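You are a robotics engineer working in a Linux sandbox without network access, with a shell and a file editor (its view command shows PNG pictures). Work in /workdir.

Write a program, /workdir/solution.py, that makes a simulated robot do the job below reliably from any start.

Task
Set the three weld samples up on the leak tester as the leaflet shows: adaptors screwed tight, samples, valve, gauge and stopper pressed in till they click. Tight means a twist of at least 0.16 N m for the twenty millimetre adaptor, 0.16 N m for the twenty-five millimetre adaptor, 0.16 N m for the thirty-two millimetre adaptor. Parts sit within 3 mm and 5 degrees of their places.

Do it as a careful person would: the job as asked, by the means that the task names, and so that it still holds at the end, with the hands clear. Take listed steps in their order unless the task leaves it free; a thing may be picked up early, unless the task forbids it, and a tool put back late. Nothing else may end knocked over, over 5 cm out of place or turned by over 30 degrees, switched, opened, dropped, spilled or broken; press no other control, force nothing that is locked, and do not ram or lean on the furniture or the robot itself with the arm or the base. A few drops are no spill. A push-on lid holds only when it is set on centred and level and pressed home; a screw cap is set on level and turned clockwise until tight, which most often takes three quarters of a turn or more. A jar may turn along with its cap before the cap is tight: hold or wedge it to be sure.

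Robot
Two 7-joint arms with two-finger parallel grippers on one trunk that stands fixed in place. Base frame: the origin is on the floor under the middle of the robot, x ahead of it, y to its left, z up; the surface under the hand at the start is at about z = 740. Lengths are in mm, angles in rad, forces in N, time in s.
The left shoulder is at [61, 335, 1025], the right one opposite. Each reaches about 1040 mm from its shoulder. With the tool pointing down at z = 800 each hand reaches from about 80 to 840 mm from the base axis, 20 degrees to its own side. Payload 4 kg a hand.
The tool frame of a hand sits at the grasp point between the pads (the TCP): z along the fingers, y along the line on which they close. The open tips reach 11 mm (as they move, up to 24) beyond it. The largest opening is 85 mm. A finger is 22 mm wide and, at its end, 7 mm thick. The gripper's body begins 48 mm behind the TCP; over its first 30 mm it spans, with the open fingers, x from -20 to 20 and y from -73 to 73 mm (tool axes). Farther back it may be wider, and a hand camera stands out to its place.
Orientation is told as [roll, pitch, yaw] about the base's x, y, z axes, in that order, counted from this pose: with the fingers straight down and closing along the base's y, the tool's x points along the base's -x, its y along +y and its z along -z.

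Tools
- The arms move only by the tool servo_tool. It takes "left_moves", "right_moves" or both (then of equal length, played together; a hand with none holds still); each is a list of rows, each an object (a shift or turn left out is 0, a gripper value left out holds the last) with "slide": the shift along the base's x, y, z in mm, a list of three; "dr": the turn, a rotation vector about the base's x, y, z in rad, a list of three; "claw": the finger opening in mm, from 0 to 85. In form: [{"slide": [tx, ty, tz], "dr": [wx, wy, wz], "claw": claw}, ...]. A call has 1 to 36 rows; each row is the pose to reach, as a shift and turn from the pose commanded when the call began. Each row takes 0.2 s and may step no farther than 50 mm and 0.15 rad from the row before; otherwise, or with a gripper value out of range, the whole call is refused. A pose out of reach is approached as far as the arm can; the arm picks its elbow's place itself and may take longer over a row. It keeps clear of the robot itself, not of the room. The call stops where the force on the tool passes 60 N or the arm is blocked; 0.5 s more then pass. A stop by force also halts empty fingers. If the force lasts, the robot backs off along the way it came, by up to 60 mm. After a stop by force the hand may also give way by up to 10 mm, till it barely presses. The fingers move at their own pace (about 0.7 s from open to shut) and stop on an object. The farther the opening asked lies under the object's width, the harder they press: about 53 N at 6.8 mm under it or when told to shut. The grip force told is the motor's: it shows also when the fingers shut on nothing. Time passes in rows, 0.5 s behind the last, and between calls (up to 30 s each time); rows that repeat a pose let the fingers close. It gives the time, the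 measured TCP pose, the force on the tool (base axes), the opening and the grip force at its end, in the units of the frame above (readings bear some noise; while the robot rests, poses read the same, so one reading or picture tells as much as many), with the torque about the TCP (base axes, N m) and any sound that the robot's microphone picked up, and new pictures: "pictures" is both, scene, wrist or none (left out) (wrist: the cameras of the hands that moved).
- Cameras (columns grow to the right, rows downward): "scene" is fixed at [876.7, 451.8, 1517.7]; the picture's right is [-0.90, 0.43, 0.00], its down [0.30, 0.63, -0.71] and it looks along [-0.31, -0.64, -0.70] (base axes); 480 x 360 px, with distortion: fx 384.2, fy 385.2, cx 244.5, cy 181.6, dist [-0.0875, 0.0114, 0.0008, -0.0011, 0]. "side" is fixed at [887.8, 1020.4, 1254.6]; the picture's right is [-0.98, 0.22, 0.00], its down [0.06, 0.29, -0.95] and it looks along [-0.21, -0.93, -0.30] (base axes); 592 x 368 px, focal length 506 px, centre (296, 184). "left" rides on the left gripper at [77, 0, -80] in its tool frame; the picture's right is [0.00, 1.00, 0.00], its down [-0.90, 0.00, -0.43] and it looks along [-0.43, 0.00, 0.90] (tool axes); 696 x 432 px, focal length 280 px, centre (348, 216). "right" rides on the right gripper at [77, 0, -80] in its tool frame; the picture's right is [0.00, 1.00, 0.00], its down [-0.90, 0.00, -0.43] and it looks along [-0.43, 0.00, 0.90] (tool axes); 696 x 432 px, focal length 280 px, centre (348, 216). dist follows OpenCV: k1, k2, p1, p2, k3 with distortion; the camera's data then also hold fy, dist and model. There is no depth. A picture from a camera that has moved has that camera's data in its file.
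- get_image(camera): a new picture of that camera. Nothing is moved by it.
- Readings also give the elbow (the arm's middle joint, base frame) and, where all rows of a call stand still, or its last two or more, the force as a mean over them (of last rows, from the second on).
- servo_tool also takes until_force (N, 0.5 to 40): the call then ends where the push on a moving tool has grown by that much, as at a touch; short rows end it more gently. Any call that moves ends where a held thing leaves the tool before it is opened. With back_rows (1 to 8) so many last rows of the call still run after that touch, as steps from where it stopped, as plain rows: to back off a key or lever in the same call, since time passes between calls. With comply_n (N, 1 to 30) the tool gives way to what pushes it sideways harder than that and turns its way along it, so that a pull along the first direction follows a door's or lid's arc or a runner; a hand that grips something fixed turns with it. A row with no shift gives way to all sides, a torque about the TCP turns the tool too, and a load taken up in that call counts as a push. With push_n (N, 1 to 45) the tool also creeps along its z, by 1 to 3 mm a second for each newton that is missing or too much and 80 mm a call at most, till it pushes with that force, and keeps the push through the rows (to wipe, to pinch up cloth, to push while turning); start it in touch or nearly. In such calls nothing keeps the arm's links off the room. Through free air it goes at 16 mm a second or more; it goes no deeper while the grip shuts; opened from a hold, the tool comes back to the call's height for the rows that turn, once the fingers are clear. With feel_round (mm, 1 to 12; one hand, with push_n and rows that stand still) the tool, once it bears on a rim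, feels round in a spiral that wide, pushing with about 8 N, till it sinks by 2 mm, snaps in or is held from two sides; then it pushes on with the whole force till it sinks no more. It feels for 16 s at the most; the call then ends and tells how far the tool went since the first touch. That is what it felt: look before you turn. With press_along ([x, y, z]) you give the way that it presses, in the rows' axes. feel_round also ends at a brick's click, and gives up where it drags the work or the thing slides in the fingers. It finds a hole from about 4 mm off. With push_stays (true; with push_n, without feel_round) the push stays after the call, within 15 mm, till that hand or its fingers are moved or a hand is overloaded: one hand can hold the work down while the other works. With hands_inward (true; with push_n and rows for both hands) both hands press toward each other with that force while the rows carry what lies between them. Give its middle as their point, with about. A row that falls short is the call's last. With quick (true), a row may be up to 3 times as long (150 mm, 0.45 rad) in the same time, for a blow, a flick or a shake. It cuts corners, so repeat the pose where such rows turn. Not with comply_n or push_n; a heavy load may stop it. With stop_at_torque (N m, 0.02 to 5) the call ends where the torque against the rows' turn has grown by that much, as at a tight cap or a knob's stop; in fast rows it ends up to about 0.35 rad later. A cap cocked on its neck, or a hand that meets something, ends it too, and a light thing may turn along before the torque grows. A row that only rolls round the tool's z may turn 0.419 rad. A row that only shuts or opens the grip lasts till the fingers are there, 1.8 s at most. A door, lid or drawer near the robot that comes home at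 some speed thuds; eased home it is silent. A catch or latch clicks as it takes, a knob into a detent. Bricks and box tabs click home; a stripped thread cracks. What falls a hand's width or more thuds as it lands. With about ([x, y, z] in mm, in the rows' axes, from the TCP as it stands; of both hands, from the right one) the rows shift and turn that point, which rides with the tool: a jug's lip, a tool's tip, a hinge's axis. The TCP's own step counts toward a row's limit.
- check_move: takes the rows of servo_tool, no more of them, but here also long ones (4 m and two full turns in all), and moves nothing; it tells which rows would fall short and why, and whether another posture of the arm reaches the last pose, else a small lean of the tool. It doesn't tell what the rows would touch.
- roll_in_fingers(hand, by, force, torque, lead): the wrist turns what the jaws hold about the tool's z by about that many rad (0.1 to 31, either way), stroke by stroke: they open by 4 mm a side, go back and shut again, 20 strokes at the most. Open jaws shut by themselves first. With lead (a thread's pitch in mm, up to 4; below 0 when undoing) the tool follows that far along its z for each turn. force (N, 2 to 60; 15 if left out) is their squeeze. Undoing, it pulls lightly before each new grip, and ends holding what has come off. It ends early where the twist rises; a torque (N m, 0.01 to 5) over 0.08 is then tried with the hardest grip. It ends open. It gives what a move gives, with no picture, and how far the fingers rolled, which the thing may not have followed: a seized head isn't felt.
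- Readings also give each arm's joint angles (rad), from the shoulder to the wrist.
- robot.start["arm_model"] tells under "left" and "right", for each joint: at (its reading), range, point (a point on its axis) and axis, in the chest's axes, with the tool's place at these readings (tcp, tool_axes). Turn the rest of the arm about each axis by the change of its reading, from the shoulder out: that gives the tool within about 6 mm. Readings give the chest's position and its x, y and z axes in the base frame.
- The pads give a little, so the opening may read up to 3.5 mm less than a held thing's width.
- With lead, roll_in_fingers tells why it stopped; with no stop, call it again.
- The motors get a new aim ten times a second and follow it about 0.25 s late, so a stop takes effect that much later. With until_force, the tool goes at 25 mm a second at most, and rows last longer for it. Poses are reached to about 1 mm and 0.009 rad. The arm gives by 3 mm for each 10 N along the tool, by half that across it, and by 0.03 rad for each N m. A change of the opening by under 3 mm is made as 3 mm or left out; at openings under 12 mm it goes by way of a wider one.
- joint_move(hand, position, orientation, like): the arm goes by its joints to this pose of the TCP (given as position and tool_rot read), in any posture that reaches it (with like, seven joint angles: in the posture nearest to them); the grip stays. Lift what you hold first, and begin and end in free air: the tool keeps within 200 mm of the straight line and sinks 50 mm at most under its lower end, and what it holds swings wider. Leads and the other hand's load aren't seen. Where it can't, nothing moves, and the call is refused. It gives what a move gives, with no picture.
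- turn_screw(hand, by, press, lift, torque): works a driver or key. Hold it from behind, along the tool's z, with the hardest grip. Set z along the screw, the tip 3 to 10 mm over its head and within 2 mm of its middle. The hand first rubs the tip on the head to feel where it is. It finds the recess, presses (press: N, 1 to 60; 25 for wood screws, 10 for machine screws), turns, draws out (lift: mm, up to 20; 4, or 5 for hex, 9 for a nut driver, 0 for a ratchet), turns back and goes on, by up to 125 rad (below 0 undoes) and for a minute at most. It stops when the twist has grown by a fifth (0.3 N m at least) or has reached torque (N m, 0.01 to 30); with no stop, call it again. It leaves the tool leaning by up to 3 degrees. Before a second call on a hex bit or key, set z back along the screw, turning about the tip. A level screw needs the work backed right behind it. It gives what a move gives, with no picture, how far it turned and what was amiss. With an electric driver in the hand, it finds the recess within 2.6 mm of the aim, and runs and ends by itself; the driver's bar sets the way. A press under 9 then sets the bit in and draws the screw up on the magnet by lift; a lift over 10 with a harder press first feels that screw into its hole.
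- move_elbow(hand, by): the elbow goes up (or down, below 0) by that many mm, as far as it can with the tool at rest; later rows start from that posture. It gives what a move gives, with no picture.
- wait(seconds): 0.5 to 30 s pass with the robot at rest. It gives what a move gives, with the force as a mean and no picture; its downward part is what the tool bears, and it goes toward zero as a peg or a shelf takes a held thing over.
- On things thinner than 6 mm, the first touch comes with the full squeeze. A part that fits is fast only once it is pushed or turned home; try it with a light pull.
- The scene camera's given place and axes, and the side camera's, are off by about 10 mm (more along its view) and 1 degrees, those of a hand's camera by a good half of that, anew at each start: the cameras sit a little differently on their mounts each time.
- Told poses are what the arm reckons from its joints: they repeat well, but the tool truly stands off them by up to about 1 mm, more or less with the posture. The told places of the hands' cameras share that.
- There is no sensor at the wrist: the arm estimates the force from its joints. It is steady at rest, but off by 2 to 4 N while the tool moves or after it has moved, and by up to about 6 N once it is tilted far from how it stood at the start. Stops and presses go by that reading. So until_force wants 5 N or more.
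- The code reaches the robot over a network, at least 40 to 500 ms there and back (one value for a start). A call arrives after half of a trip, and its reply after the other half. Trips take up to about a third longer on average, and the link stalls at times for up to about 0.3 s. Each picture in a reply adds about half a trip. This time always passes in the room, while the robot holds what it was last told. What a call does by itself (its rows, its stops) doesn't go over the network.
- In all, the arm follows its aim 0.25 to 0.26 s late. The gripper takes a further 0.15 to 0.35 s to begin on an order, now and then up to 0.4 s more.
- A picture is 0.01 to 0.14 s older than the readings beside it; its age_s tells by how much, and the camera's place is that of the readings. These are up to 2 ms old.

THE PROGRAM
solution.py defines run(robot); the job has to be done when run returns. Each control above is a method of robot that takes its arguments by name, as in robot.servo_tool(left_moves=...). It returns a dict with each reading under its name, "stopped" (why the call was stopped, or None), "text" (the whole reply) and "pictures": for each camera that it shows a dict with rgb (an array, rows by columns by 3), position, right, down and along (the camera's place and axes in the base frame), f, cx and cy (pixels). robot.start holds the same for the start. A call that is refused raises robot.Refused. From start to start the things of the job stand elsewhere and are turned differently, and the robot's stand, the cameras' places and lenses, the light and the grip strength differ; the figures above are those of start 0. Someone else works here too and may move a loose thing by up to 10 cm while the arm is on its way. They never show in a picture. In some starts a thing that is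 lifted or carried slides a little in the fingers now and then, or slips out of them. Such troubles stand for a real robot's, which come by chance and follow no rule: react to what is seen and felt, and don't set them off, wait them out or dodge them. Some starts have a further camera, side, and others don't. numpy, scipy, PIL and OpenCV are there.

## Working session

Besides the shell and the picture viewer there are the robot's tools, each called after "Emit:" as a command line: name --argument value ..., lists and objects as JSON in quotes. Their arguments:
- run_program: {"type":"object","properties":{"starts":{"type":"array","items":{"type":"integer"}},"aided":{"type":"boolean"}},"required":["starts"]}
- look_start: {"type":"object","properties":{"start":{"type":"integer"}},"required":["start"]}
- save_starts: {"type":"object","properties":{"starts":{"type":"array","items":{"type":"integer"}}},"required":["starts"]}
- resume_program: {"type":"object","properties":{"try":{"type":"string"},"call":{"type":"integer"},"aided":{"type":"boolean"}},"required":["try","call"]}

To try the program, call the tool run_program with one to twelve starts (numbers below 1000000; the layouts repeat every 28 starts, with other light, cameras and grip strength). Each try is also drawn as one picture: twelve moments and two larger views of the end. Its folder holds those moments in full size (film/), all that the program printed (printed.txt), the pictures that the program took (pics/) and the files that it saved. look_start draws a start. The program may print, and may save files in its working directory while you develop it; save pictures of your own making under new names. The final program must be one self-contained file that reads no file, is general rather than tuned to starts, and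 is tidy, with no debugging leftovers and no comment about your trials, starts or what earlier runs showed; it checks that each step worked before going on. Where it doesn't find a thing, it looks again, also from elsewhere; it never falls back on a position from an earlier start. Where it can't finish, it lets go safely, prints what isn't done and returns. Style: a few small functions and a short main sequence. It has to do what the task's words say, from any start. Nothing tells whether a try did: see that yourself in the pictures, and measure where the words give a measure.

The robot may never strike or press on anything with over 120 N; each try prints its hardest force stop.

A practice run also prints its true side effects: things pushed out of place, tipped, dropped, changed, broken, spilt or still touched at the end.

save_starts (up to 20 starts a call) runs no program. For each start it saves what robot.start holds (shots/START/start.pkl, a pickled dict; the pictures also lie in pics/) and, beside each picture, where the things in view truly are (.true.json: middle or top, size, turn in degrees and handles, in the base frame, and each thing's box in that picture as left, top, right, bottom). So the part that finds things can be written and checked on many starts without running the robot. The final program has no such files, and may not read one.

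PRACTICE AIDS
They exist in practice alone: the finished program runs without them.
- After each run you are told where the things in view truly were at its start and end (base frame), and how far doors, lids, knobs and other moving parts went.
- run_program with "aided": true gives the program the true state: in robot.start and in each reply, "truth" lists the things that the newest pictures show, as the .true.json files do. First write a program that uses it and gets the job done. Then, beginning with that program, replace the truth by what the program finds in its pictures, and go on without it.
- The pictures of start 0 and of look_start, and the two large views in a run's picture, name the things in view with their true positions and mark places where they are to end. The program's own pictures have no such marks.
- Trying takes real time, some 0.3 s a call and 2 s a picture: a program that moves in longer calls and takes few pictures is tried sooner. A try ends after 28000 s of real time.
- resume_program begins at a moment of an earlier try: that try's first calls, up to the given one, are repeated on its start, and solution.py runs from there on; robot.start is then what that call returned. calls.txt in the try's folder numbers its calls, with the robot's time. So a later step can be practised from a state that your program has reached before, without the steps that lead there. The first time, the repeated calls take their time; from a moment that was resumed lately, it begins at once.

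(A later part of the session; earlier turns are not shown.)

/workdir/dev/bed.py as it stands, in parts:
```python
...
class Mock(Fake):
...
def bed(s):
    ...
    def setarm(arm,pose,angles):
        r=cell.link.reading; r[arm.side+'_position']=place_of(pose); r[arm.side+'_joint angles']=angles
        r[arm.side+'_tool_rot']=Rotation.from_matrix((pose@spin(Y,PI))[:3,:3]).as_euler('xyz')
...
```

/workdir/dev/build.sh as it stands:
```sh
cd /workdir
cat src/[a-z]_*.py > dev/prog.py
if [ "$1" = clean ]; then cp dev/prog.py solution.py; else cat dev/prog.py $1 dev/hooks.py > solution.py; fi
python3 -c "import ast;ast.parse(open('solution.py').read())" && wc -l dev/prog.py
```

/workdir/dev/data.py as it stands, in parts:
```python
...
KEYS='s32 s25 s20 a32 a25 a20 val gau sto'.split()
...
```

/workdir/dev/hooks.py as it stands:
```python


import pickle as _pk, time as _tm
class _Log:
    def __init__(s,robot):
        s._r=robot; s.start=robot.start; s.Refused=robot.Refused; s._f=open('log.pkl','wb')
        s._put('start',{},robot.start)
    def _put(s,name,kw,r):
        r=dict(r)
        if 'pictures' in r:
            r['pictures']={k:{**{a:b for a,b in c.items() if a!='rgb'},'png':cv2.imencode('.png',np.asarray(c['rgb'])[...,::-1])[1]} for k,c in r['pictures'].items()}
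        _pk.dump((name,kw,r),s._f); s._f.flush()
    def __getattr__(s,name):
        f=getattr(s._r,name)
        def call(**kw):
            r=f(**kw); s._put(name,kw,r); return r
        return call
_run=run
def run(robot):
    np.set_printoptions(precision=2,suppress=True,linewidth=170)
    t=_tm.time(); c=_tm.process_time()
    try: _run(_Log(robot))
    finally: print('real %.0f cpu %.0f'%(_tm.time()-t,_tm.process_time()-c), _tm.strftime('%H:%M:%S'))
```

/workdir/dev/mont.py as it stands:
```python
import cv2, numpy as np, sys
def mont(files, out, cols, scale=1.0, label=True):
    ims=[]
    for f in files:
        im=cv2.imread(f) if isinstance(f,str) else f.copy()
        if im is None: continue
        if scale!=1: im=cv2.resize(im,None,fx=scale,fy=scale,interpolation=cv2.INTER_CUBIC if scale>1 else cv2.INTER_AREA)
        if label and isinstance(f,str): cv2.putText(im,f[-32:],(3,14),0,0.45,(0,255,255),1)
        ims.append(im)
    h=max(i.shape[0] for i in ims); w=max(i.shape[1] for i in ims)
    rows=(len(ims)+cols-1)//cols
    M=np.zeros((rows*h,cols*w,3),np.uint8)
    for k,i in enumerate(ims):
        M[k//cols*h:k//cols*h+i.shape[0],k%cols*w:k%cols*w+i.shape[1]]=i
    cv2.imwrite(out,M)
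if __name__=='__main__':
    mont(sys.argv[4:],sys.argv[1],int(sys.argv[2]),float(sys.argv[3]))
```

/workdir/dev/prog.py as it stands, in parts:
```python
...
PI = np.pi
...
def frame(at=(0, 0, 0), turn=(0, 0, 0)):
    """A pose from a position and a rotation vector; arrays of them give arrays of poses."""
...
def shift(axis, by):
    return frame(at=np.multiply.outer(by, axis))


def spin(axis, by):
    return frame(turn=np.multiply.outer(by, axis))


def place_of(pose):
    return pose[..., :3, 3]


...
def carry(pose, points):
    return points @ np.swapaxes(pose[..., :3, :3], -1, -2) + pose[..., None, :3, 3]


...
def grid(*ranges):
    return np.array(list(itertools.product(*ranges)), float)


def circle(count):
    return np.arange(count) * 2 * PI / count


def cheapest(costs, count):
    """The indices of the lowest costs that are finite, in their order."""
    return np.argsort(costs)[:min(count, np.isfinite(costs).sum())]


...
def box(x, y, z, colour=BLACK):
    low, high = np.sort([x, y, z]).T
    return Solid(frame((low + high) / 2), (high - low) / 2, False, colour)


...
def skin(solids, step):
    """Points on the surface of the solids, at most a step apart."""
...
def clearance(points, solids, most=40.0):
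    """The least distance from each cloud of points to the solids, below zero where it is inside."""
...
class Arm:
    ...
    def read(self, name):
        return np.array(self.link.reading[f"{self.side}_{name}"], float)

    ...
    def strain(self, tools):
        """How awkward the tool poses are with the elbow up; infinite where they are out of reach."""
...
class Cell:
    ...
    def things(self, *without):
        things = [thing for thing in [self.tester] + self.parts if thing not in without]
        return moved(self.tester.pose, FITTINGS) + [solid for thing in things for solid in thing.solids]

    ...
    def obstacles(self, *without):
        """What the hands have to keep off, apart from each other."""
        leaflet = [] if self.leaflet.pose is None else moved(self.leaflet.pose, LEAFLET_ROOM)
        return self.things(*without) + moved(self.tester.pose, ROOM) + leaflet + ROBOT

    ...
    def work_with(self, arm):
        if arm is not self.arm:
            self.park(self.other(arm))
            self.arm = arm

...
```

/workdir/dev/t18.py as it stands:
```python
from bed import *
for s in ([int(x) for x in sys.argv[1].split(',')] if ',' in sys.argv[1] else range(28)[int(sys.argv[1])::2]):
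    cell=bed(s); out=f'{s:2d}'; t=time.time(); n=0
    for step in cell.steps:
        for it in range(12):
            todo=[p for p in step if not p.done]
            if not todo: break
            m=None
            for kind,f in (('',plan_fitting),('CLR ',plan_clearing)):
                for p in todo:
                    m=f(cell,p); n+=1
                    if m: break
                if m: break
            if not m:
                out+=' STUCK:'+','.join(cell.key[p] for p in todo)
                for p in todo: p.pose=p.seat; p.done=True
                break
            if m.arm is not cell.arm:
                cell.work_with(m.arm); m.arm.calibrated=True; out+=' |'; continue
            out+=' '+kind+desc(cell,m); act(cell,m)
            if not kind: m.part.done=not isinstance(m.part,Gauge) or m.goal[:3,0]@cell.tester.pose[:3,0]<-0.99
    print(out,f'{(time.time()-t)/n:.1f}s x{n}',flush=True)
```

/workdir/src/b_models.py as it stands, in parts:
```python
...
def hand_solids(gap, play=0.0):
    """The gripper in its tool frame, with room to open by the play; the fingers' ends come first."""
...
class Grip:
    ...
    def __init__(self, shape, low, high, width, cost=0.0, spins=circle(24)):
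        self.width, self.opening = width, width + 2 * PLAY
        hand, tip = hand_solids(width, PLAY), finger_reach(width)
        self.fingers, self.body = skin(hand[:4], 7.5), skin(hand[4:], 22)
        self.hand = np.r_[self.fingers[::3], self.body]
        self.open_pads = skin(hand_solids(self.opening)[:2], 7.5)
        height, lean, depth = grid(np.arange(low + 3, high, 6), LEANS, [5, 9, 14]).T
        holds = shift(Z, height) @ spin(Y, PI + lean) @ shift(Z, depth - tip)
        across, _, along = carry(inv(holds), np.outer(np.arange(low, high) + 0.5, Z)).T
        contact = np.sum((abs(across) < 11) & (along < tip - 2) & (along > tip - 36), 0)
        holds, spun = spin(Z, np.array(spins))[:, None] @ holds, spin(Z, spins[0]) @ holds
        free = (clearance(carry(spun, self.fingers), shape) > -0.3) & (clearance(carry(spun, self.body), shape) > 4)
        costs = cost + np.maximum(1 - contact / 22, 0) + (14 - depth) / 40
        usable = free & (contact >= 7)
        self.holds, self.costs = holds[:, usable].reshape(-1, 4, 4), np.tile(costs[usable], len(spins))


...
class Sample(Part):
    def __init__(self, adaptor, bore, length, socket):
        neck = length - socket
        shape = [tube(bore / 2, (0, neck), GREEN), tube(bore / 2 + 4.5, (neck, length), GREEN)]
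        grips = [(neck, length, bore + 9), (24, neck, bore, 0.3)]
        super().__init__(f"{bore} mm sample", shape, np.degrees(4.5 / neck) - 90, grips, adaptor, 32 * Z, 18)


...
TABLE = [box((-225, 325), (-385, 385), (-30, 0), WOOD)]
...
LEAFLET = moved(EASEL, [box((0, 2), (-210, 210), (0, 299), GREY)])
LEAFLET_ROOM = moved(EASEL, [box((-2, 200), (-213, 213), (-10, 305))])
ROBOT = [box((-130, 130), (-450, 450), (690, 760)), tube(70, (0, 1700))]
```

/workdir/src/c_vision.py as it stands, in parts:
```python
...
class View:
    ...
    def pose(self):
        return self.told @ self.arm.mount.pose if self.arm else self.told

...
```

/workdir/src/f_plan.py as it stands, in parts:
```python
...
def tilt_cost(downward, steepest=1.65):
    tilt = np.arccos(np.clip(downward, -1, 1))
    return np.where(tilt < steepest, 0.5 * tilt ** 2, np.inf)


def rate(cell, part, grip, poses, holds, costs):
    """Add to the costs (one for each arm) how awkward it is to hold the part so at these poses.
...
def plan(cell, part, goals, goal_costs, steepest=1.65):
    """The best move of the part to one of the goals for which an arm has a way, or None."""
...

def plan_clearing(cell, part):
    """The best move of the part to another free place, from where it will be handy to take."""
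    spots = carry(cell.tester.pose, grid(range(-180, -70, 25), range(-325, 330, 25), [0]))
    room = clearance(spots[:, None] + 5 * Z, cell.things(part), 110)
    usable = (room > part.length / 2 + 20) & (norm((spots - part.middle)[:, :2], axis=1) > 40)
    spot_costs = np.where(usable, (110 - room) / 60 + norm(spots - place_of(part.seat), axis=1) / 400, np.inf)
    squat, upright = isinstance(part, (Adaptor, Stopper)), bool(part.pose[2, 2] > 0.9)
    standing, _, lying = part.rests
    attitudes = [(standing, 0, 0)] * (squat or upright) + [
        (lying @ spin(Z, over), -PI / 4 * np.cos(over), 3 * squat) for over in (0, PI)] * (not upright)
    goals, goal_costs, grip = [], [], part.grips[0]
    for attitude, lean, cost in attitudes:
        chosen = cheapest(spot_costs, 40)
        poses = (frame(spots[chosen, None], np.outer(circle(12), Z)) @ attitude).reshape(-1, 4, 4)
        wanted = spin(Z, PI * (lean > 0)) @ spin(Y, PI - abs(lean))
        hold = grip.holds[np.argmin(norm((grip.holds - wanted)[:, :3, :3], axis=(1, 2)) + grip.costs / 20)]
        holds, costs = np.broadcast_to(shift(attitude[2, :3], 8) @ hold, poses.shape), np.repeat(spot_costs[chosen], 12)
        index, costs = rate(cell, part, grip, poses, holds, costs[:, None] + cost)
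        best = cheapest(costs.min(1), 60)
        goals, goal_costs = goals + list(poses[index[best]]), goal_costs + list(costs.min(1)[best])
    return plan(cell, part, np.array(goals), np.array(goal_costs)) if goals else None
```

```bash
cd /workdir; python3 - <<'E'
s=open('src/b_models.py').read()
s=s.replace("(24, neck, bore, 0.3)]","(0, neck, bore, 0.3)]")
open('src/b_models.py','w').write(s)
s=open('src/f_plan.py').read()
a=s.index('def plan_clearing')
s=s[:a]+'''def handy_hold(grip, attitude):
    """The hold by which a part that rests so on a bare table is best taken and stood up."""
    tools, fingers = attitude @ grip.holds, grip.holds[:, :3, 2]
    lowest = (tools[:, 2, :3] @ grip.hand.T).min(1) + tools[:, 2, 3]
    costs = grip.costs + tilt_cost(-tools[:, 2, 2]) + tilt_cost(-fingers[:, 2]) + abs(tools[:, 2, 1])
    return grip.holds[np.argmin(np.where(lowest > 3, costs, np.inf))]


def plan_clearing(cell, part):
    """The best move of the part to another free place, from where it will be handy to take."""
    spots = carry(cell.tester.pose, grid(range(-180, -70, 25), range(-325, 330, 25), [0]))
    room = clearance(spots[:, None] + 5 * Z, cell.things(part), 110)
    usable = (room > part.length / 2 + 15) & (norm((spots - part.middle)[:, :2], axis=1) > 40)
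    spot_costs = np.where(usable, (110 - room) / 60 + norm(spots - place_of(part.seat), axis=1) / 400, np.inf)
    chosen, (standing, _, lying), grip = cheapest(spot_costs, 40), part.rests, part.grips[0]
    squat, upright = isinstance(part, (Adaptor, Stopper)), part.pose[2, 2] > 0.9
    attitudes = [(standing, 0)] if squat or upright else []
    attitudes += [] if upright else [(lying @ spin(Z, over), 3 * squat) for over in (0, PI)]
    goals, goal_costs = [], []
    for attitude, cost in attitudes:
        poses = (frame(spots[chosen, None], np.outer(circle(12), Z)) @ attitude).reshape(-1, 4, 4)
        holds = np.broadcast_to(handy_hold(grip, attitude), poses.shape)
        index, costs = rate(cell, part, grip, poses, holds, cost + np.repeat(spot_costs[chosen], 12)[:, None])
        best = cheapest(costs.min(1), 60)
        goals, goal_costs = goals + list(poses[index[best]]), goal_costs + list(costs.min(1)[best])
    return plan(cell, part, np.array(goals), np.array(goal_costs)) if goals else None


'''
open('src/f_plan.py','w').write(s)
E
sh dev/build.sh; cd dev; cat > t20.py <<'E'
from bed import *
s=int(sys.argv[1]); cell=bed(s); p=cell.by[sys.argv[2]]
g=p.grips[0]; tools=p.pose@g.holds; st=np.array([a.strain(tools) for a in cell.arms]).min(0); ok=np.isfinite(st)&(tools[:,2,2]<0)
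tools=tools[ok]; ob=cell.obstacles(p); f=clearance(carry(tools,g.fingers),ob,7); tools=tools[f>1.5]
b=clearance(carry(tools,g.body),ob,25)
for i in np.argsort(-b)[:8]:
    t=inv(cell.tester.pose)@tools[i]; hs=hand_solids(g.width,4)
    print(b[i],'tilt',np.degrees(np.arccos(-t[2,2])),'az',np.degrees(np.arctan2(t[1,2],t[0,2])),'cam up',t[2,0],place_of(t),[(k,j-len(ob),round(float(c))) for k,h in enumerate(hs) for j,o in enumerate(ob) for c in [clearance(carry(tools[i],skin([h],22)),[o])] if c<6 and k>3])
E
python3 t20.py 0 a32; ls ../runs/010_start0/pics | head -30
```

```text
931 dev/prog.py
-5.793701 tilt 75.0 az 12.405327230575828 cam up 0.9659258262890684 [174.   266.86  25.33] [(4, -3, 1), (6, -27, 5), (6, -3, 1), (9, -37, -5), (9, -27, 0), (9, -26, -4), (9, -6, -6), (10, -37, -2)]
-6.440918 tilt 75.0 az 12.405327230575828 cam up 0.9659258262890684 [174.   266.86  31.33] [(4, -3, 1), (6, -3, 1), (9, -37, -6), (9, -27, 2), (9, -26, -6), (9, -6, 0), (10, -37, 4)]
-6.642029 tilt 59.999999999999986 az 27.405327230575868 cam up 0.8660254037844385 [176.92 263.66  35.37] [(4, -3, -7), (6, -3, -6), (8, -3, 1)]
-6.8289795 tilt 75.0 az 12.405327230575828 cam up 0.9659258262890684 [177.77 267.69  24.3 ] [(4, -3, 2), (6, -3, -1), (8, -27, 6), (9, -37, -4), (9, -27, 0), (9, -26, -1), (9, -6, -7), (10, -37, -1)]
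-7.4761963 tilt 75.0 az 12.405327230575828 cam up 0.9659258262890684 [177.77 267.69  30.3 ] [(4, -3, 2), (6, -3, 2), (9, -37, -7), (9, -27, 2), (9, -26, -4), (9, -6, -1), (10, -37, 2)]
-7.8256836 tilt 59.999999999999986 az 27.405327230575868 cam up 0.8660254037844385 [176.92 263.66  29.37] [(4, -3, -7), (6, -3, -8), (8, -3, 1), (9, -27, 3)]
-8.123047 tilt 75.0 az 12.405327230575828 cam up 0.9659258262890684 [182.49 268.73  23.  ] [(4, -3, 3), (6, -3, -1), (8, -27, 5), (9, -37, -2), (9, -27, 0), (9, -26, 2), (9, -6, -8), (10, -37, 0)]
-8.229675 tilt 75.0 az 12.405327230575828 cam up 0.9659258262890684 [182.49 268.73  29.  ] [(4, -3, 3), (6, -3, -1), (9, -37, -8), (9, -27, 0), (9, -26, 1), (9, -6, -2), (10, -37, 4)]
000_left.json
000_left.png
000_right.json
000_right.png
000_scene.json
000_scene.png
000_side.json
000_side.png
004_right.json
004_right.png
006_right.json
006_right.png
009_right.json
009_right.png
011_right.json
011_right.png
014_right.json
014_right.png
018_right.json
018_right.png
022_left.json
022_left.png
024_left.json
024_left.png
027_left.json
027_left.png
030_left.json
030_left.png
034_left.json
034_left.png
```

```bash
cd /workdir/dev; sed -i 's/^from bed import \*/from bed import *\nimport warnings; warnings.simplefilter("ignore")/' t18.py; cat > all.sh <<'E'
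cd /workdir/dev; export OMP_NUM_THREADS=1 OPENBLAS_NUM_THREADS=1
python3 $1 0 2 > o0.txt 2>&1 & python3 $1 1 2 > o1.txt 2>&1; wait; sort -n o0.txt o1.txt
E
sh all.sh t18.py; python3 mont.py m.png 2 1.3 ../start0/pics/000_side.png ../shots/17/pics/000_scene.png
```

```text
    cell.work_with(m.arm); m.arm.calibrated=True; out+=' |'; continue
    cell.work_with(m.arm); m.arm.calibrated=True; out+=' |'; continue
    raise Setback(f"the {arm.side} hand has no way aside")
    raise Setback(f"the {arm.side} hand has no way aside")
    self.park(self.other(arm))
    self.park(self.other(arm))
    ~~~~~~~~~^^^^^^^^^^^^^^^^^
    ~~~~~~~~~^^^^^^^^^^^^^^^^^
    ~~~~~~~~~~~~~~^^^^^^^
    ~~~~~~~~~~~~~~^^^^^^^
  File "/workdir/dev/prog.py", line 756, in park
  File "/workdir/dev/prog.py", line 756, in park
  File "/workdir/dev/prog.py", line 760, in work_with
  File "/workdir/dev/prog.py", line 760, in work_with
  File "/workdir/dev/t18.py", line 20, in <module>
  File "/workdir/dev/t18.py", line 20, in <module>
 0 a25R0:0.1(0,0) a20R0:0.3(0,0) STUCK:a32 s32R0:0.7(35,50) | s25L0:1.0(11,75) STUCK:s20 valL1:2.0(29,60) stoL1:1.5(16,16) STUCK:gau 0.1s x16
Traceback (most recent call last):
Traceback (most recent call last):
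prog.Setback: the left hand has no way aside
prog.Setback: the right hand has no way aside
 1 a32R0:0.1(0,0) a25R0:0.1(0,0) a20R0:0.7(16,16) s32R0:1.1(18,75) | s25L0:0.9(46,40) s20L0:1.1(25,60) stoL1:1.1(16,16) STUCK:val,gau 0.2s x14
 2 a32R0:0.7(16,16) a25R0:0.3(8,8) a20R0:0.3(0,0) s32R0:0.7(45,40) | s25L0:1.4(46,40) s20L0:1.2(10,75) | gauR0:2.1(36,60) stoR1:1.4(16,16) STUCK:val 0.2s x15
 3 a32L0:0.1(0,0) a25L0:0.8(16,16) a20L0:0.1(0,0) s25L0:1.4(11,75) STUCK:s32,s20 valL1:2.6(15,90) stoL1:0.8(0,0) STUCK:gau 0.1s x14
 4 a32R0:0.5(16,16) a25R0:0.5(8,8) a20R0:0.3(8,8) s32R0:1.2(35,50) STUCK:s25,s20 stoR1:0.8(0,0) STUCK:val,gau 0.1s x15
 5 a32L0:0.1(0,0) a25L0:0.1(0,0) a20L0:0.2(0,0) s25L0:1.3(11,75) s20L0:1.2(10,75) STUCK:s32 stoL1:1.1(16,16) STUCK:val,gau 0.1s x16
 6 a32R0:0.3(8,8) a25R0:0.3(0,0) a20R0:0.1(0,0) s32R0:1.7(29,60) | s20L0:3.4(16,90) STUCK:s25 valL1:2.1(1,90) | | gauL0:2.0(36,60) | stoR1:1.0(0,0) 0.2s x16
 8 a32L0:0.1(0,0) a25L0:0.1(0,0) a20L0:0.1(0,0) s32L0:1.4(25,60) s25L0:1.0(36,50) s20L0:2.3(5,90) valL1:2.1(1,90) gauL0:2.1(6,90) stoL1:1.1(16,16) 0.3s x9
10 a32L0:0.2(0,0) a25L0:0.1(0,0) a20L0:0.1(0,0) s32L0:0.7(45,40) s25L0:1.0(11,75) s20L0:1.1(25,60) valL1:1.8(14,75) | gauR0:1.9(46,50) stoR1:1.4(16,16) 0.2s x10
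```

View /workdir/dev/m.png

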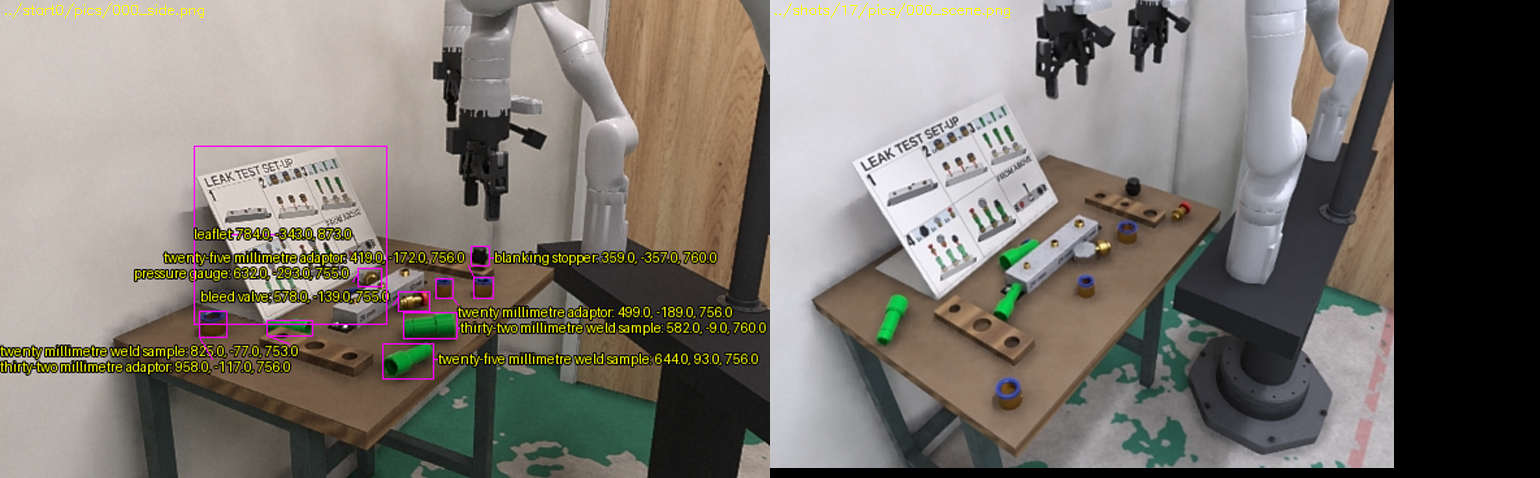

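```bash
cd /workdir/dev; python3 t19.py 1 val; python3 t19.py 3 s32; python3 - <<'E'
from bed import *
cell=bed(1); part=cell.by['val']
spots = carry(cell.tester.pose, grid(range(-180, -70, 25), range(-325, 330, 25), [0]))
room = clearance(spots[:, None] + 5 * Z, cell.things(part), 110)
print(np.sort(room)[::-1][:40])
for k in KEYS:
  part=cell.by[k]
  for g in part.grips:
    h=handy_hold(g,part.rests[2]); t=part.rests[2]@h
    own=clearance(carry(inv(part.rests[2])@shift(Z,np.array([6,16,30]))@t,g.open_pads),part.shape)
    print(k,len(g.holds),t[2],t[0,3],clearance(carry(t,g.fingers),TABLE),clearance(carry(t,g.body),TABLE),own)
E
```

```text
part [123.19  65.3   14.29  71.16  90.9   15.3 ] leaflet [219.18 -17.67   0.01]
2424 reach 524 fingers 8 body 73 own 46 f&b 5 all 5 best f 3.3191223 best b 18.276794
1608 reach 560 fingers 14 body 22 own 56 f&b 6 all 6 best f 5.507324 best b 10.536194
moves 0 24
moves 48 24
l 1 l 1 valL1:3.4(29,60)
None
part [-48.47 -70.75  15.94 -60.38  18.17  23.16] leaflet [224.86  26.86   0.01]
8712 reach 2682 fingers 4 body 336 own 378 f&b 0 all 0 best f 0.4187317 best b -99.0
7440 reach 2874 fingers 0 body 407 own 376 f&b 0 all 0 best f -3.7442627 best b -99.0
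moves 0 24
moves 0 24
None
None
[55.   55.   55.   55.   53.4  52.13 52.   52.   51.99 51.3  48.78 44.53 43.84 42.84 39.16 38.8  38.28 38.17 38.04 37.95 37.73 34.97 34.73 33.45 33.13 32.7  32.62 31.32
 30.   30.   30.   30.   30.   30.   30.   29.59 29.59 29.53 29.01 28.44]
s32 8712 [-0.71  0.   -0.7  27.12] -25.98126089884228 3.4936943 14.926266 [4.   4.01 7.37]
s32 7440 [ 0.43 -0.   -0.9  25.28] 31.792667260778234 -0.7035713 37.75793 [4.01 4.02 7.89]
s25 7824 [ 0.72 -0.   -0.7  24.1 ] -30.646617570608576 -0.042895317 28.41851 [4.   4.02 7.77]
s25 9120 [ 0.44 -0.   -0.9  23.47] 16.535913601200207 -3.0117111 35.255577 [4.   4.04 8.42]
s20 8112 [ 0.71 -0.   -0.71 22.67] -31.84441413105465 -1.9339237 27.033253 [4.   4.03 8.1 ]
s20 7392 [ 0.57 -0.   -0.82 23.3 ] 24.059280579850594 -2.9552784 31.346512 [ 4.12  4.19 11.48]
a32 8784 [-0.77  0.   -0.64 27.98] 1.1208378609988667 5.574486 5.6113853 [4.  4.  7.2]
a25 8832 [ 0.77 -0.   -0.64 25.13] 0.34116033685354985 2.0744839 28.059006 [4.   4.01 7.52]
a20 8832 [ 0.77 -0.   -0.64 23.  ] -0.10450521465143936 -0.42551517 25.559006 [4.   4.01 7.81]
val 2424 [ 0.48 -0.   -0.87 23.13] 9.244487863126235 -3.0274334 34.001404 [4.02 4.02 8.15]
val 1608 [ 0.63 -0.   -0.78 22.77] -30.113842270451887 -2.5892277 29.717232 [4.01 4.04 7.93]
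gau 250 [ 0.72 -0.   -0.69 22.45] -21.13078785442943 -0.08005905 28.326889 [4.   4.02 7.13]
gau 508 [ 0.05 -0.99  0.09 13.17] -21.179823784736676 -14.9156 -14.913561 [-1.97 -8.09 -0.66]
gau 170 [ 0.59 -0.   -0.81 25.61] 19.837498762396972 0.2648096 34.0982 [4.01 4.02 7.73]
sto 3672 [-0.77  0.   -0.64 25.96] -1.504929849141675 3.0744839 3.594513 [4.   4.01 7.42]
sto 144 [-1.   0.  -0.  20.5] -33.72079988778568 9.5 -14.5 [4.14 4.65 6.37]
```

```bash
cd /workdir; python3 - <<'E'
s=open('src/b_models.py').read()
s=s.replace("LEANS, [5, 9, 14])","LEANS, [1, 5, 9, 14])")
s=s.replace("box((-2, 200), (-213, 213), (-10, 305))","box((-1, 25), (-211, 211), (-10, 302))")
open('src/b_models.py','w').write(s)
s=open('src/f_plan.py').read()
s=s.replace("tools[:, 2, :3] @ grip.hand.T","tools[:, 2, :3] @ np.r_[grip.fingers, grip.body].T")
a=s.index('def plan_clearing')
s=s[:a]+'''def plan_clearing(cell, part):
    """The best move of the part to another free place, from where it will be handy to take."""
    standing, _, lying = part.rests
    squat, upright = isinstance(part, (Adaptor, Stopper)), part.pose[2, 2] > 0.9
    attitudes = [(standing, 0)] if squat or upright else []
    attitudes += [] if upright else [(lying @ spin(Z, over), 3 * squat) for over in (0, PI)]
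    u, v, heading = grid(range(-190, -60, 20), range(-330, 340, 20), circle(12)).T
    spots, grip = frame(np.c_[u, v, 0 * u], np.outer(heading, Z)), part.grips[0]
    goals, goal_costs = [], []
    for attitude, cost in attitudes:
        outline, poses = carry(spots @ attitude, part.skin[::15]), cell.tester.pose @ spots @ attitude
        room = clearance(carry(poses, part.skin[::15]), cell.things(), 40)
        usable = (room > 8) & (outline[..., 0] > -205).all(1) & (abs(outline[..., 1]) < 365).all(1)
        costs = np.where(usable, cost + (40 - room) / 25 + np.hypot(u, v) / 400, np.inf)
        holds = np.broadcast_to(handy_hold(grip, attitude), poses.shape)
        index, costs = rate(cell, part, grip, poses, holds, costs[:, None])
        best = cheapest(costs.min(1), 200)[::2]
        goals, goal_costs = goals + list(poses[index[best]]), goal_costs + list(costs.min(1)[best])
    return plan(cell, part, np.array(goals), np.array(goal_costs)) if goals else None


'''
open('src/f_plan.py','w').write(s)
s=open('dev/t18.py').read()
s=s.replace("cell.work_with(m.arm); m.arm.calibrated=True; out+=' |'; continue","""try: cell.work_with(m.arm)
                except Setback:
                    out+=f' NOPARK{cell.arm.angles}'; pickle.dump(({k:p.pose for k,p in cell.by.items()},cell.link.reading,cell.arm.side),open(f'nopark{s}.pkl','wb')); cell.setarm(cell.arm,frame([270,1.3*cell.arm.shoulder[1],1090],PI*Y),np.array([-.18*np.sign(cell.arm.shoulder[1]),-.19,.22*np.sign(cell.arm.shoulder[1]),1.88,0,1.45,1.5])); cell.arm=m.arm
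                m.arm.calibrated=True; out+=' |'; continue""")
open('dev/t18.py','w').write(s)
E
sh dev/build.sh; sh dev/all.sh t18.py | sed -E 's/ a[0-9]+[LR]0:0\.[0-9]\([0-9,]+\)//g'
```

```text
932 dev/prog.py
 0 STUCK:a32 s32R0:0.7(35,50) | s25L0:1.0(11,75) | s20R0:3.1(18,75) valR1:2.2(14,75) stoR1:1.1(16,16) CLR gauR0:2.2(9,9) gauR0:1.8(21,75) 0.2s x17
 1 s32R0:1.1(18,75) | s25L0:0.9(46,40) s20L0:1.1(25,60) stoL1:1.1(16,16) STUCK:val,gau 0.2s x14
 2 s32R0:0.7(35,50) NOPARK[ 0.73  0.52  0.18  2.06 -1.12 -0.41  0.62] | s25L0:1.4(46,40) s20L0:1.2(10,75) gauL0:4.3(6,90) gauL0:0.5(16,16) STUCK:val,sto 0.3s x15
 3 s25L0:1.4(11,75) STUCK:s32,s20 valL1:2.6(15,90) stoL1:0.8(0,0) CLR gauL2:2.9(24,24) gauL0:1.8(36,60) 0.2s x15
 4 s32R0:1.2(35,50) | s20L0:2.5(18,75) STUCK:s25 stoL1:1.1(16,16) STUCK:val,gau 0.2s x17
 5 s25L0:1.3(11,75) s20L0:1.6(18,75) STUCK:s32 stoL1:1.1(16,16) CLR valL0:2.0(1,1) valL1:1.7(29,60) STUCK:gau 0.2s x18
 6 s32R0:1.6(29,60) s25R0:3.4(18,75) s20R0:3.5(18,75) stoR1:1.0(0,0) valR1:3.2(1,90) CLR gauR0:1.8(6,6) CLR gauR0:1.4(6,6) CLR gauR0:1.4(6,6) gauR0:4.1(21,75) gauR1:0.3(0,0) 0.6s x18
 7 NOPARK[ 0.43  1.17 -0.44  0.56  0.45  1.18  2.99] | s32L0:1.1(18,75) s25L0:2.2(16,90) STUCK:s20 stoL1:1.1(8,8) gauL0:1.8(21,75) CLR valL1:1.8(16,16) valL1:1.7(29,60) 0.4s x16
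 8 s32L0:1.4(25,60) s25L0:0.9(46,40) s20L0:2.3(5,90) valL1:2.1(1,90) gauL0:2.1(6,90) stoL1:1.1(16,16) 0.3s x9
 9 s32L0:0.7(45,40) s25L0:1.1(26,60) s20L0:0.2(16,16) | stoR1:1.3(16,16) CLR valR0:1.6(14,14) valR1:2.3(14,75) CLR gauR2:2.0(21,21) CLR gauR0:2.4(6,6) CLR gauR0:1.9(6,6) CLR gauR0:2.3(6,6) CLR gauR0:2.1(6,6) CLR gauR0:2.5(6,6) CLR gauR0:1.9(6,6) CLR gauR0:2.3(6,6) 0.3s x32
10 s32L0:0.7(45,40) s25L0:1.0(26,60) s20L0:1.1(25,60) valL1:1.8(14,75) | gauR0:1.9(46,50) stoR1:1.4(16,16) 0.2s x10
11 CLR a25L0:2.5(50,50) s25L0:0.9(46,40) STUCK:s32,s20 valL1:1.7(14,75) gauL0:2.3(36,60) | stoR1:0.8(0,0) 0.2s x16
12 | s32L0:0.7(45,40) s25L0:1.0(11,75) s20L0:2.0(16,90) NOPARK[-0.47  1.83 -1.61  1.22 -2.97 -0.56  1.67] | valR1:2.2(1,90) stoR1:1.1(8,8) gauR0:2.9(36,60) 0.3s x12
13 s32L0:0.9(25,60) s25L0:1.3(11,75) s20L0:2.2(18,75) valL1:2.3(14,75) | stoR1:0.8(0,0) CLR gauR2:2.4(10,9) gauR0:1.9(6,90) 0.2s x14
14 s32L0:1.5(18,75) s25L0:1.9(46,40) s20L0:2.6(18,75) | valR1:2.2(14,75) gauR0:4.2(6,90) | gauL1:0.3(0,0) stoL1:1.4(16,16) 0.3s x12
15 | s32L0:1.7(18,75) s20L0:1.3(10,75) CLR s25L0:2.2(16,16) NOPARK[ 0.88  0.64 -0.09  1.77 -2.7  -0.81  2.91] | s25R0:0.9(46,40) valR1:2.2(1,90) stoR1:1.1(0,0) gauR0:3.2(21,75) 0.4s x15
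16 s32L0:1.7(25,60) s25L0:1.7(18,75) s20L0:1.1(25,60) valL1:1.8(39,50) stoL1:0.8(0,0) CLR gauL2:2.2(9,9) | gauR0:3.8(21,75) NOPARK[ 0.72  0.82 -0.29  1.7   0.12 -0.65 -3.  ] | gauL1:0.3(0,0) 0.3s x15
17 s25L0:2.0(16,90) s20L0:1.2(14,75) STUCK:s32 | | valL1:1.8(39,50) stoL1:0.8(0,0) | STUCK:gau 0.2s x18
18 a25L0:1.1(16,16) s32L0:0.7(45,40) s25L0:2.1(16,90) s20L0:2.9(18,75) gauL0:1.8(21,75) NOPARK[ 0.42  0.7   0.23  2.03  0.66 -1.04  2.75] | stoR1:1.6(16,16) CLR valR0:3.4(32,32) valR1:2.7(1,90) 0.2s x15
19 s32L0:1.9(16,90) s25L0:1.7(16,90) CLR s20L1:1.9(8,5) s20L0:1.1(25,60) valL1:2.5(1,90) stoL1:0.8(0,0) STUCK:gau 0.2s x13
20 s32R0:1.1(18,75) s20R0:1.2(25,60) CLR s25R0:1.6(11,11) s25R0:1.4(36,50) valR1:1.7(29,60) stoR1:1.1(16,16) | CLR gauL2:2.9(24,24) gauL0:1.9(21,75) 0.4s x17
21 s32L0:1.7(25,60) s25L0:2.4(30,60) CLR s20L0:2.7(50,50) CLR s20L0:1.9(20,20) s20L0:1.1(25,60) stoL1:1.8(16,16) CLR valL0:2.6(14,14) valL1:2.0(14,75) CLR gauL0:3.3(9,9) CLR gauL0:2.4(24,24) CLR gauL0:2.5(24,24) CLR gauL0:2.6(24,24) CLR gauL0:2.9(24,24) CLR gauL2:2.7(24,24) CLR gauL2:2.7(24,24) CLR gauL0:2.3(24,24) CLR gauL0:2.7(24,24) 0.4s x35
22 s25R0:2.1(16,90) s20R0:2.1(25,60) | CLR s32L0:1.3(20,20) s32L0:0.7(45,40) | stoR1:1.1(16,16) CLR valR0:1.7(14,14) valR1:1.7(14,75) CLR gauR2:2.8(9,9) gauR0:1.8(21,75) 0.5s x25
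23 s32L0:2.0(18,75) s25L0:1.5(4,90) s20L0:1.1(25,60) | gauR0:2.9(6,90) stoR1:0.8(0,0) STUCK:val 0.2s x14
24 s32L0:1.8(25,60) s25L0:1.0(26,60) CLR s20L1:3.4(20,20) s20L0:1.4(55,30) stoL1:0.8(0,0) CLR gauL2:1.9(9,9) CLR gauL0:1.9(9,9) CLR gauL0:2.1(9,9) CLR gauL0:1.9(9,9) CLR gauL0:2.1(9,9) CLR gauL0:1.9(9,9) CLR gauL0:2.1(9,9) CLR gauL0:1.9(9,9) CLR gauL0:2.1(9,9) CLR gauL0:1.9(9,9) CLR gauL0:2.1(9,9) 0.2s x55
25 s25L0:2.2(18,75) s20L0:1.1(10,75) CLR s32L0:2.1(20,20) s32L0:0.7(45,40) valL1:1.7(29,60) gauL0:1.9(6,90) NOPARK[-0.25  0.96 -0.43  2.07  0.79 -1.23 -3.  ] | stoR1:1.5(8,8) 0.3s x14
26 s25L0:1.0(11,75) s20L0:1.5(5,90) STUCK:s32 NOPARK[-0.13  1.1  -0.15  1.94  0.86 -1.42  0.01] | gauR0:2.1(21,75) stoR1:1.0(0,0) CLR valR0:1.4(1,1) valR1:2.9(1,90) 0.2s x18
27 STUCK:a25 s32L0:1.6(18,75) s25L0:1.0(26,60) s20L0:1.9(18,75) valL1:3.3(15,90) stoL1:1.4(16,16) CLR gauL2:2.1(9,9) CLR gauL0:2.0(9,9) CLR gauL0:1.8(9,9) CLR gauL0:2.1(9,9) CLR gauL0:1.9(24,24) CLR gauL0:2.1(24,24) CLR gauL0:1.9(24,24) CLR gauL0:2.1(24,24) CLR gauL0:1.9(24,24) CLR gauL0:2.1(24,24) 0.3s x31
```

```bash
cd /workdir/dev; cat > t21.py <<'E'
from bed import *
for s in range(28)[int(sys.argv[1])::2]:
    cell=bed(s)
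    for k,p in cell.by.items():
        ob=cell.obstacles(*cell.parts); best=(-99,); bb=-99
        for gi,g in enumerate(p.grips):
            tools=p.pose@g.holds; st=np.array([a.strain(tools) for a in cell.arms]).min(0); tools=tools[np.isfinite(st)&(tools[:,2,2]<0)&(abs(tools[:,2,1])<.6)]
            if not len(tools): continue
            own=clearance(carry(inv(p.pose)@shift(Z,np.array([[6],[16],[30]]))@tools,g.open_pads),p.shape).min(0); tools=tools[own>1.5]
            b=clearance(carry(tools,g.body),ob,25); tab=carry(tools,g.fingers)[...,2].min(1)-740>1.5; bb=max(bb,b[tab].max(initial=-99)); tools=tools[(b>6)&tab]
            if not len(tools): continue
            f=clearance(carry(tools,g.fingers),[o for o in ob if o.half[0]<1000],10)
            best=max(best,(f.max(),gi))
        if best[0]<3: print(s,k,'fingers %.1f'%best[0],best[1:],'body %.0f'%bb,np.round(carry(inv(cell.tester.pose),carry(p.pose,np.outer([0,p.length],Z)))).astype(int).ravel(),'leaf',np.round(place_of(inv(cell.tester.pose)@cell.leaflet.pose))[:2],flush=True)
E
sh all.sh t21.py
```

```text
                ~~~~~~~~^^^
                ~~~~~~~~^^^
    b=clearance(carry(tools,g.body),ob,25); tab=carry(tools,g.fingers)[...,2].min(1)-740>1.5; bb=max(bb,b[tab].max(initial=-99)); tools=tools[(b>6)&tab]
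    b=clearance(carry(tools,g.body),ob,25); tab=carry(tools,g.fingers)[...,2].min(1)-740>1.5; bb=max(bb,b[tab].max(initial=-99)); tools=tools[(b>6)&tab]
    low, high = flat.min(1) - most, flat.max(1) + most
    low, high = flat.min(1) - most, flat.max(1) + most
    return umr_minimum(a, axis, None, out, keepdims, initial, where)
    return umr_minimum(a, axis, None, out, keepdims, initial, where)
  File "/workdir/dev/prog.py", line 118, in clearance
  File "/workdir/dev/prog.py", line 118, in clearance
  File "/workdir/dev/t21.py", line 10, in <module>
  File "/workdir/dev/t21.py", line 10, in <module>
0 a32 fingers -99.0 () body -5 [190 270   0 190 270  32] leaf [226. -12.]
Traceback (most recent call last):
Traceback (most recent call last):
ValueError: zero-size array to reduction operation minimum which has no identity
ValueError: zero-size array to reduction operation minimum which has no identity
1 gau fingers 1.2 (0,) body 25 [  64 -202   20   -8 -165   11] leaf [219. -18.]
2 val fingers -3.2 (0,) body 25 [35 35 14 91 21 15] leaf [224.   2.]
3 s20 fingers 1.0 (1,) body 13 [106 202  10 117 119  17] leaf [225.  27.]
3 s32 fingers 0.5 (0,) body 25 [-48 -71  16 -60  18  23] leaf [225.  27.]
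4 gau fingers 1.1 (0,) body 25 [  26 -204   20  -42 -161   11] leaf [217.  13.]
4 s25 fingers 0.3 (0,) body 25 [ 45  36  12  57 131  19] leaf [217.  13.]
4 val fingers 0.5 (0,) body 25 [ -48 -191   14 -105 -199   15] leaf [217.  13.]
12 gau fingers 2.8 (0,) body 25 [ 108 -234   20   91 -313   11] leaf [222.  -1.]
24 val fingers -7.3 (1,) body 22 [43 38 14 52 95 15] leaf [230.  26.]
```

```bash
cd /workdir; python3 - <<'E'
s=open('src/a_geometry.py').read()
s=s.replace("low, high = flat.min(1) - most, flat.max(1) + most","low, high = flat.min(1, initial=np.inf) - most, flat.max(1, initial=-np.inf) + most")
open('src/a_geometry.py','w').write(s)
E
sh dev/build.sh; sh dev/all.sh t21.py
```

```text
932 dev/prog.py
0 a32 fingers -99.0 () body -5 [190 270   0 190 270  32] leaf [226. -12.]
1 gau fingers 1.2 (0,) body 25 [  64 -202   20   -8 -165   11] leaf [219. -18.]
2 val fingers -3.2 (0,) body 25 [35 35 14 91 21 15] leaf [224.   2.]
3 s20 fingers 1.0 (1,) body 13 [106 202  10 117 119  17] leaf [225.  27.]
3 s32 fingers 0.5 (0,) body 25 [-48 -71  16 -60  18  23] leaf [225.  27.]
4 gau fingers 1.1 (0,) body 25 [  26 -204   20  -42 -161   11] leaf [217.  13.]
4 s25 fingers 0.3 (0,) body 25 [ 45  36  12  57 131  19] leaf [217.  13.]
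4 val fingers 0.5 (0,) body 25 [ -48 -191   14 -105 -199   15] leaf [217.  13.]
5 gau fingers -6.2 (2,) body 20 [-52 -97  20 -65 -17  11] leaf [190. -21.]
5 s32 fingers -99.0 () body -10 [183 321  16 149 238  23] leaf [190. -21.]
11 s20 fingers 2.0 (0,) body 25 [-38 143  17  45 147  24] leaf [201.  -2.]
11 s32 fingers -4.7 (0,) body 23 [ 46 105  16  53  16  23] leaf [201.  -2.]
12 gau fingers 2.8 (0,) body 25 [ 108 -234   20   91 -313   11] leaf [222.  -1.]
15 gau fingers 2.5 (0,) body 17 [  35 -150   20   81  -84   11] leaf [221.  -0.]
17 s32 fingers -2.3 (1,) body 25 [49  7 16 56 96 23] leaf [215.  35.]
19 gau fingers -3.8 (2,) body 25 [   2 -204   20  -77 -185   11] leaf [204. -36.]
23 val fingers -0.6 (1,) body 25 [  33 -288   14  -25 -295   15] leaf [222.  -0.]
24 val fingers -7.3 (1,) body 22 [43 38 14 52 95 15] leaf [230.  26.]
26 s32 fingers -99.0 () body -99 [ 87 294  16  14 346  23] leaf [191.  19.]
27 a25 fingers -2.1 (0,) body 25 [49 35  0 49 35 32] leaf [222.  -0.]
```

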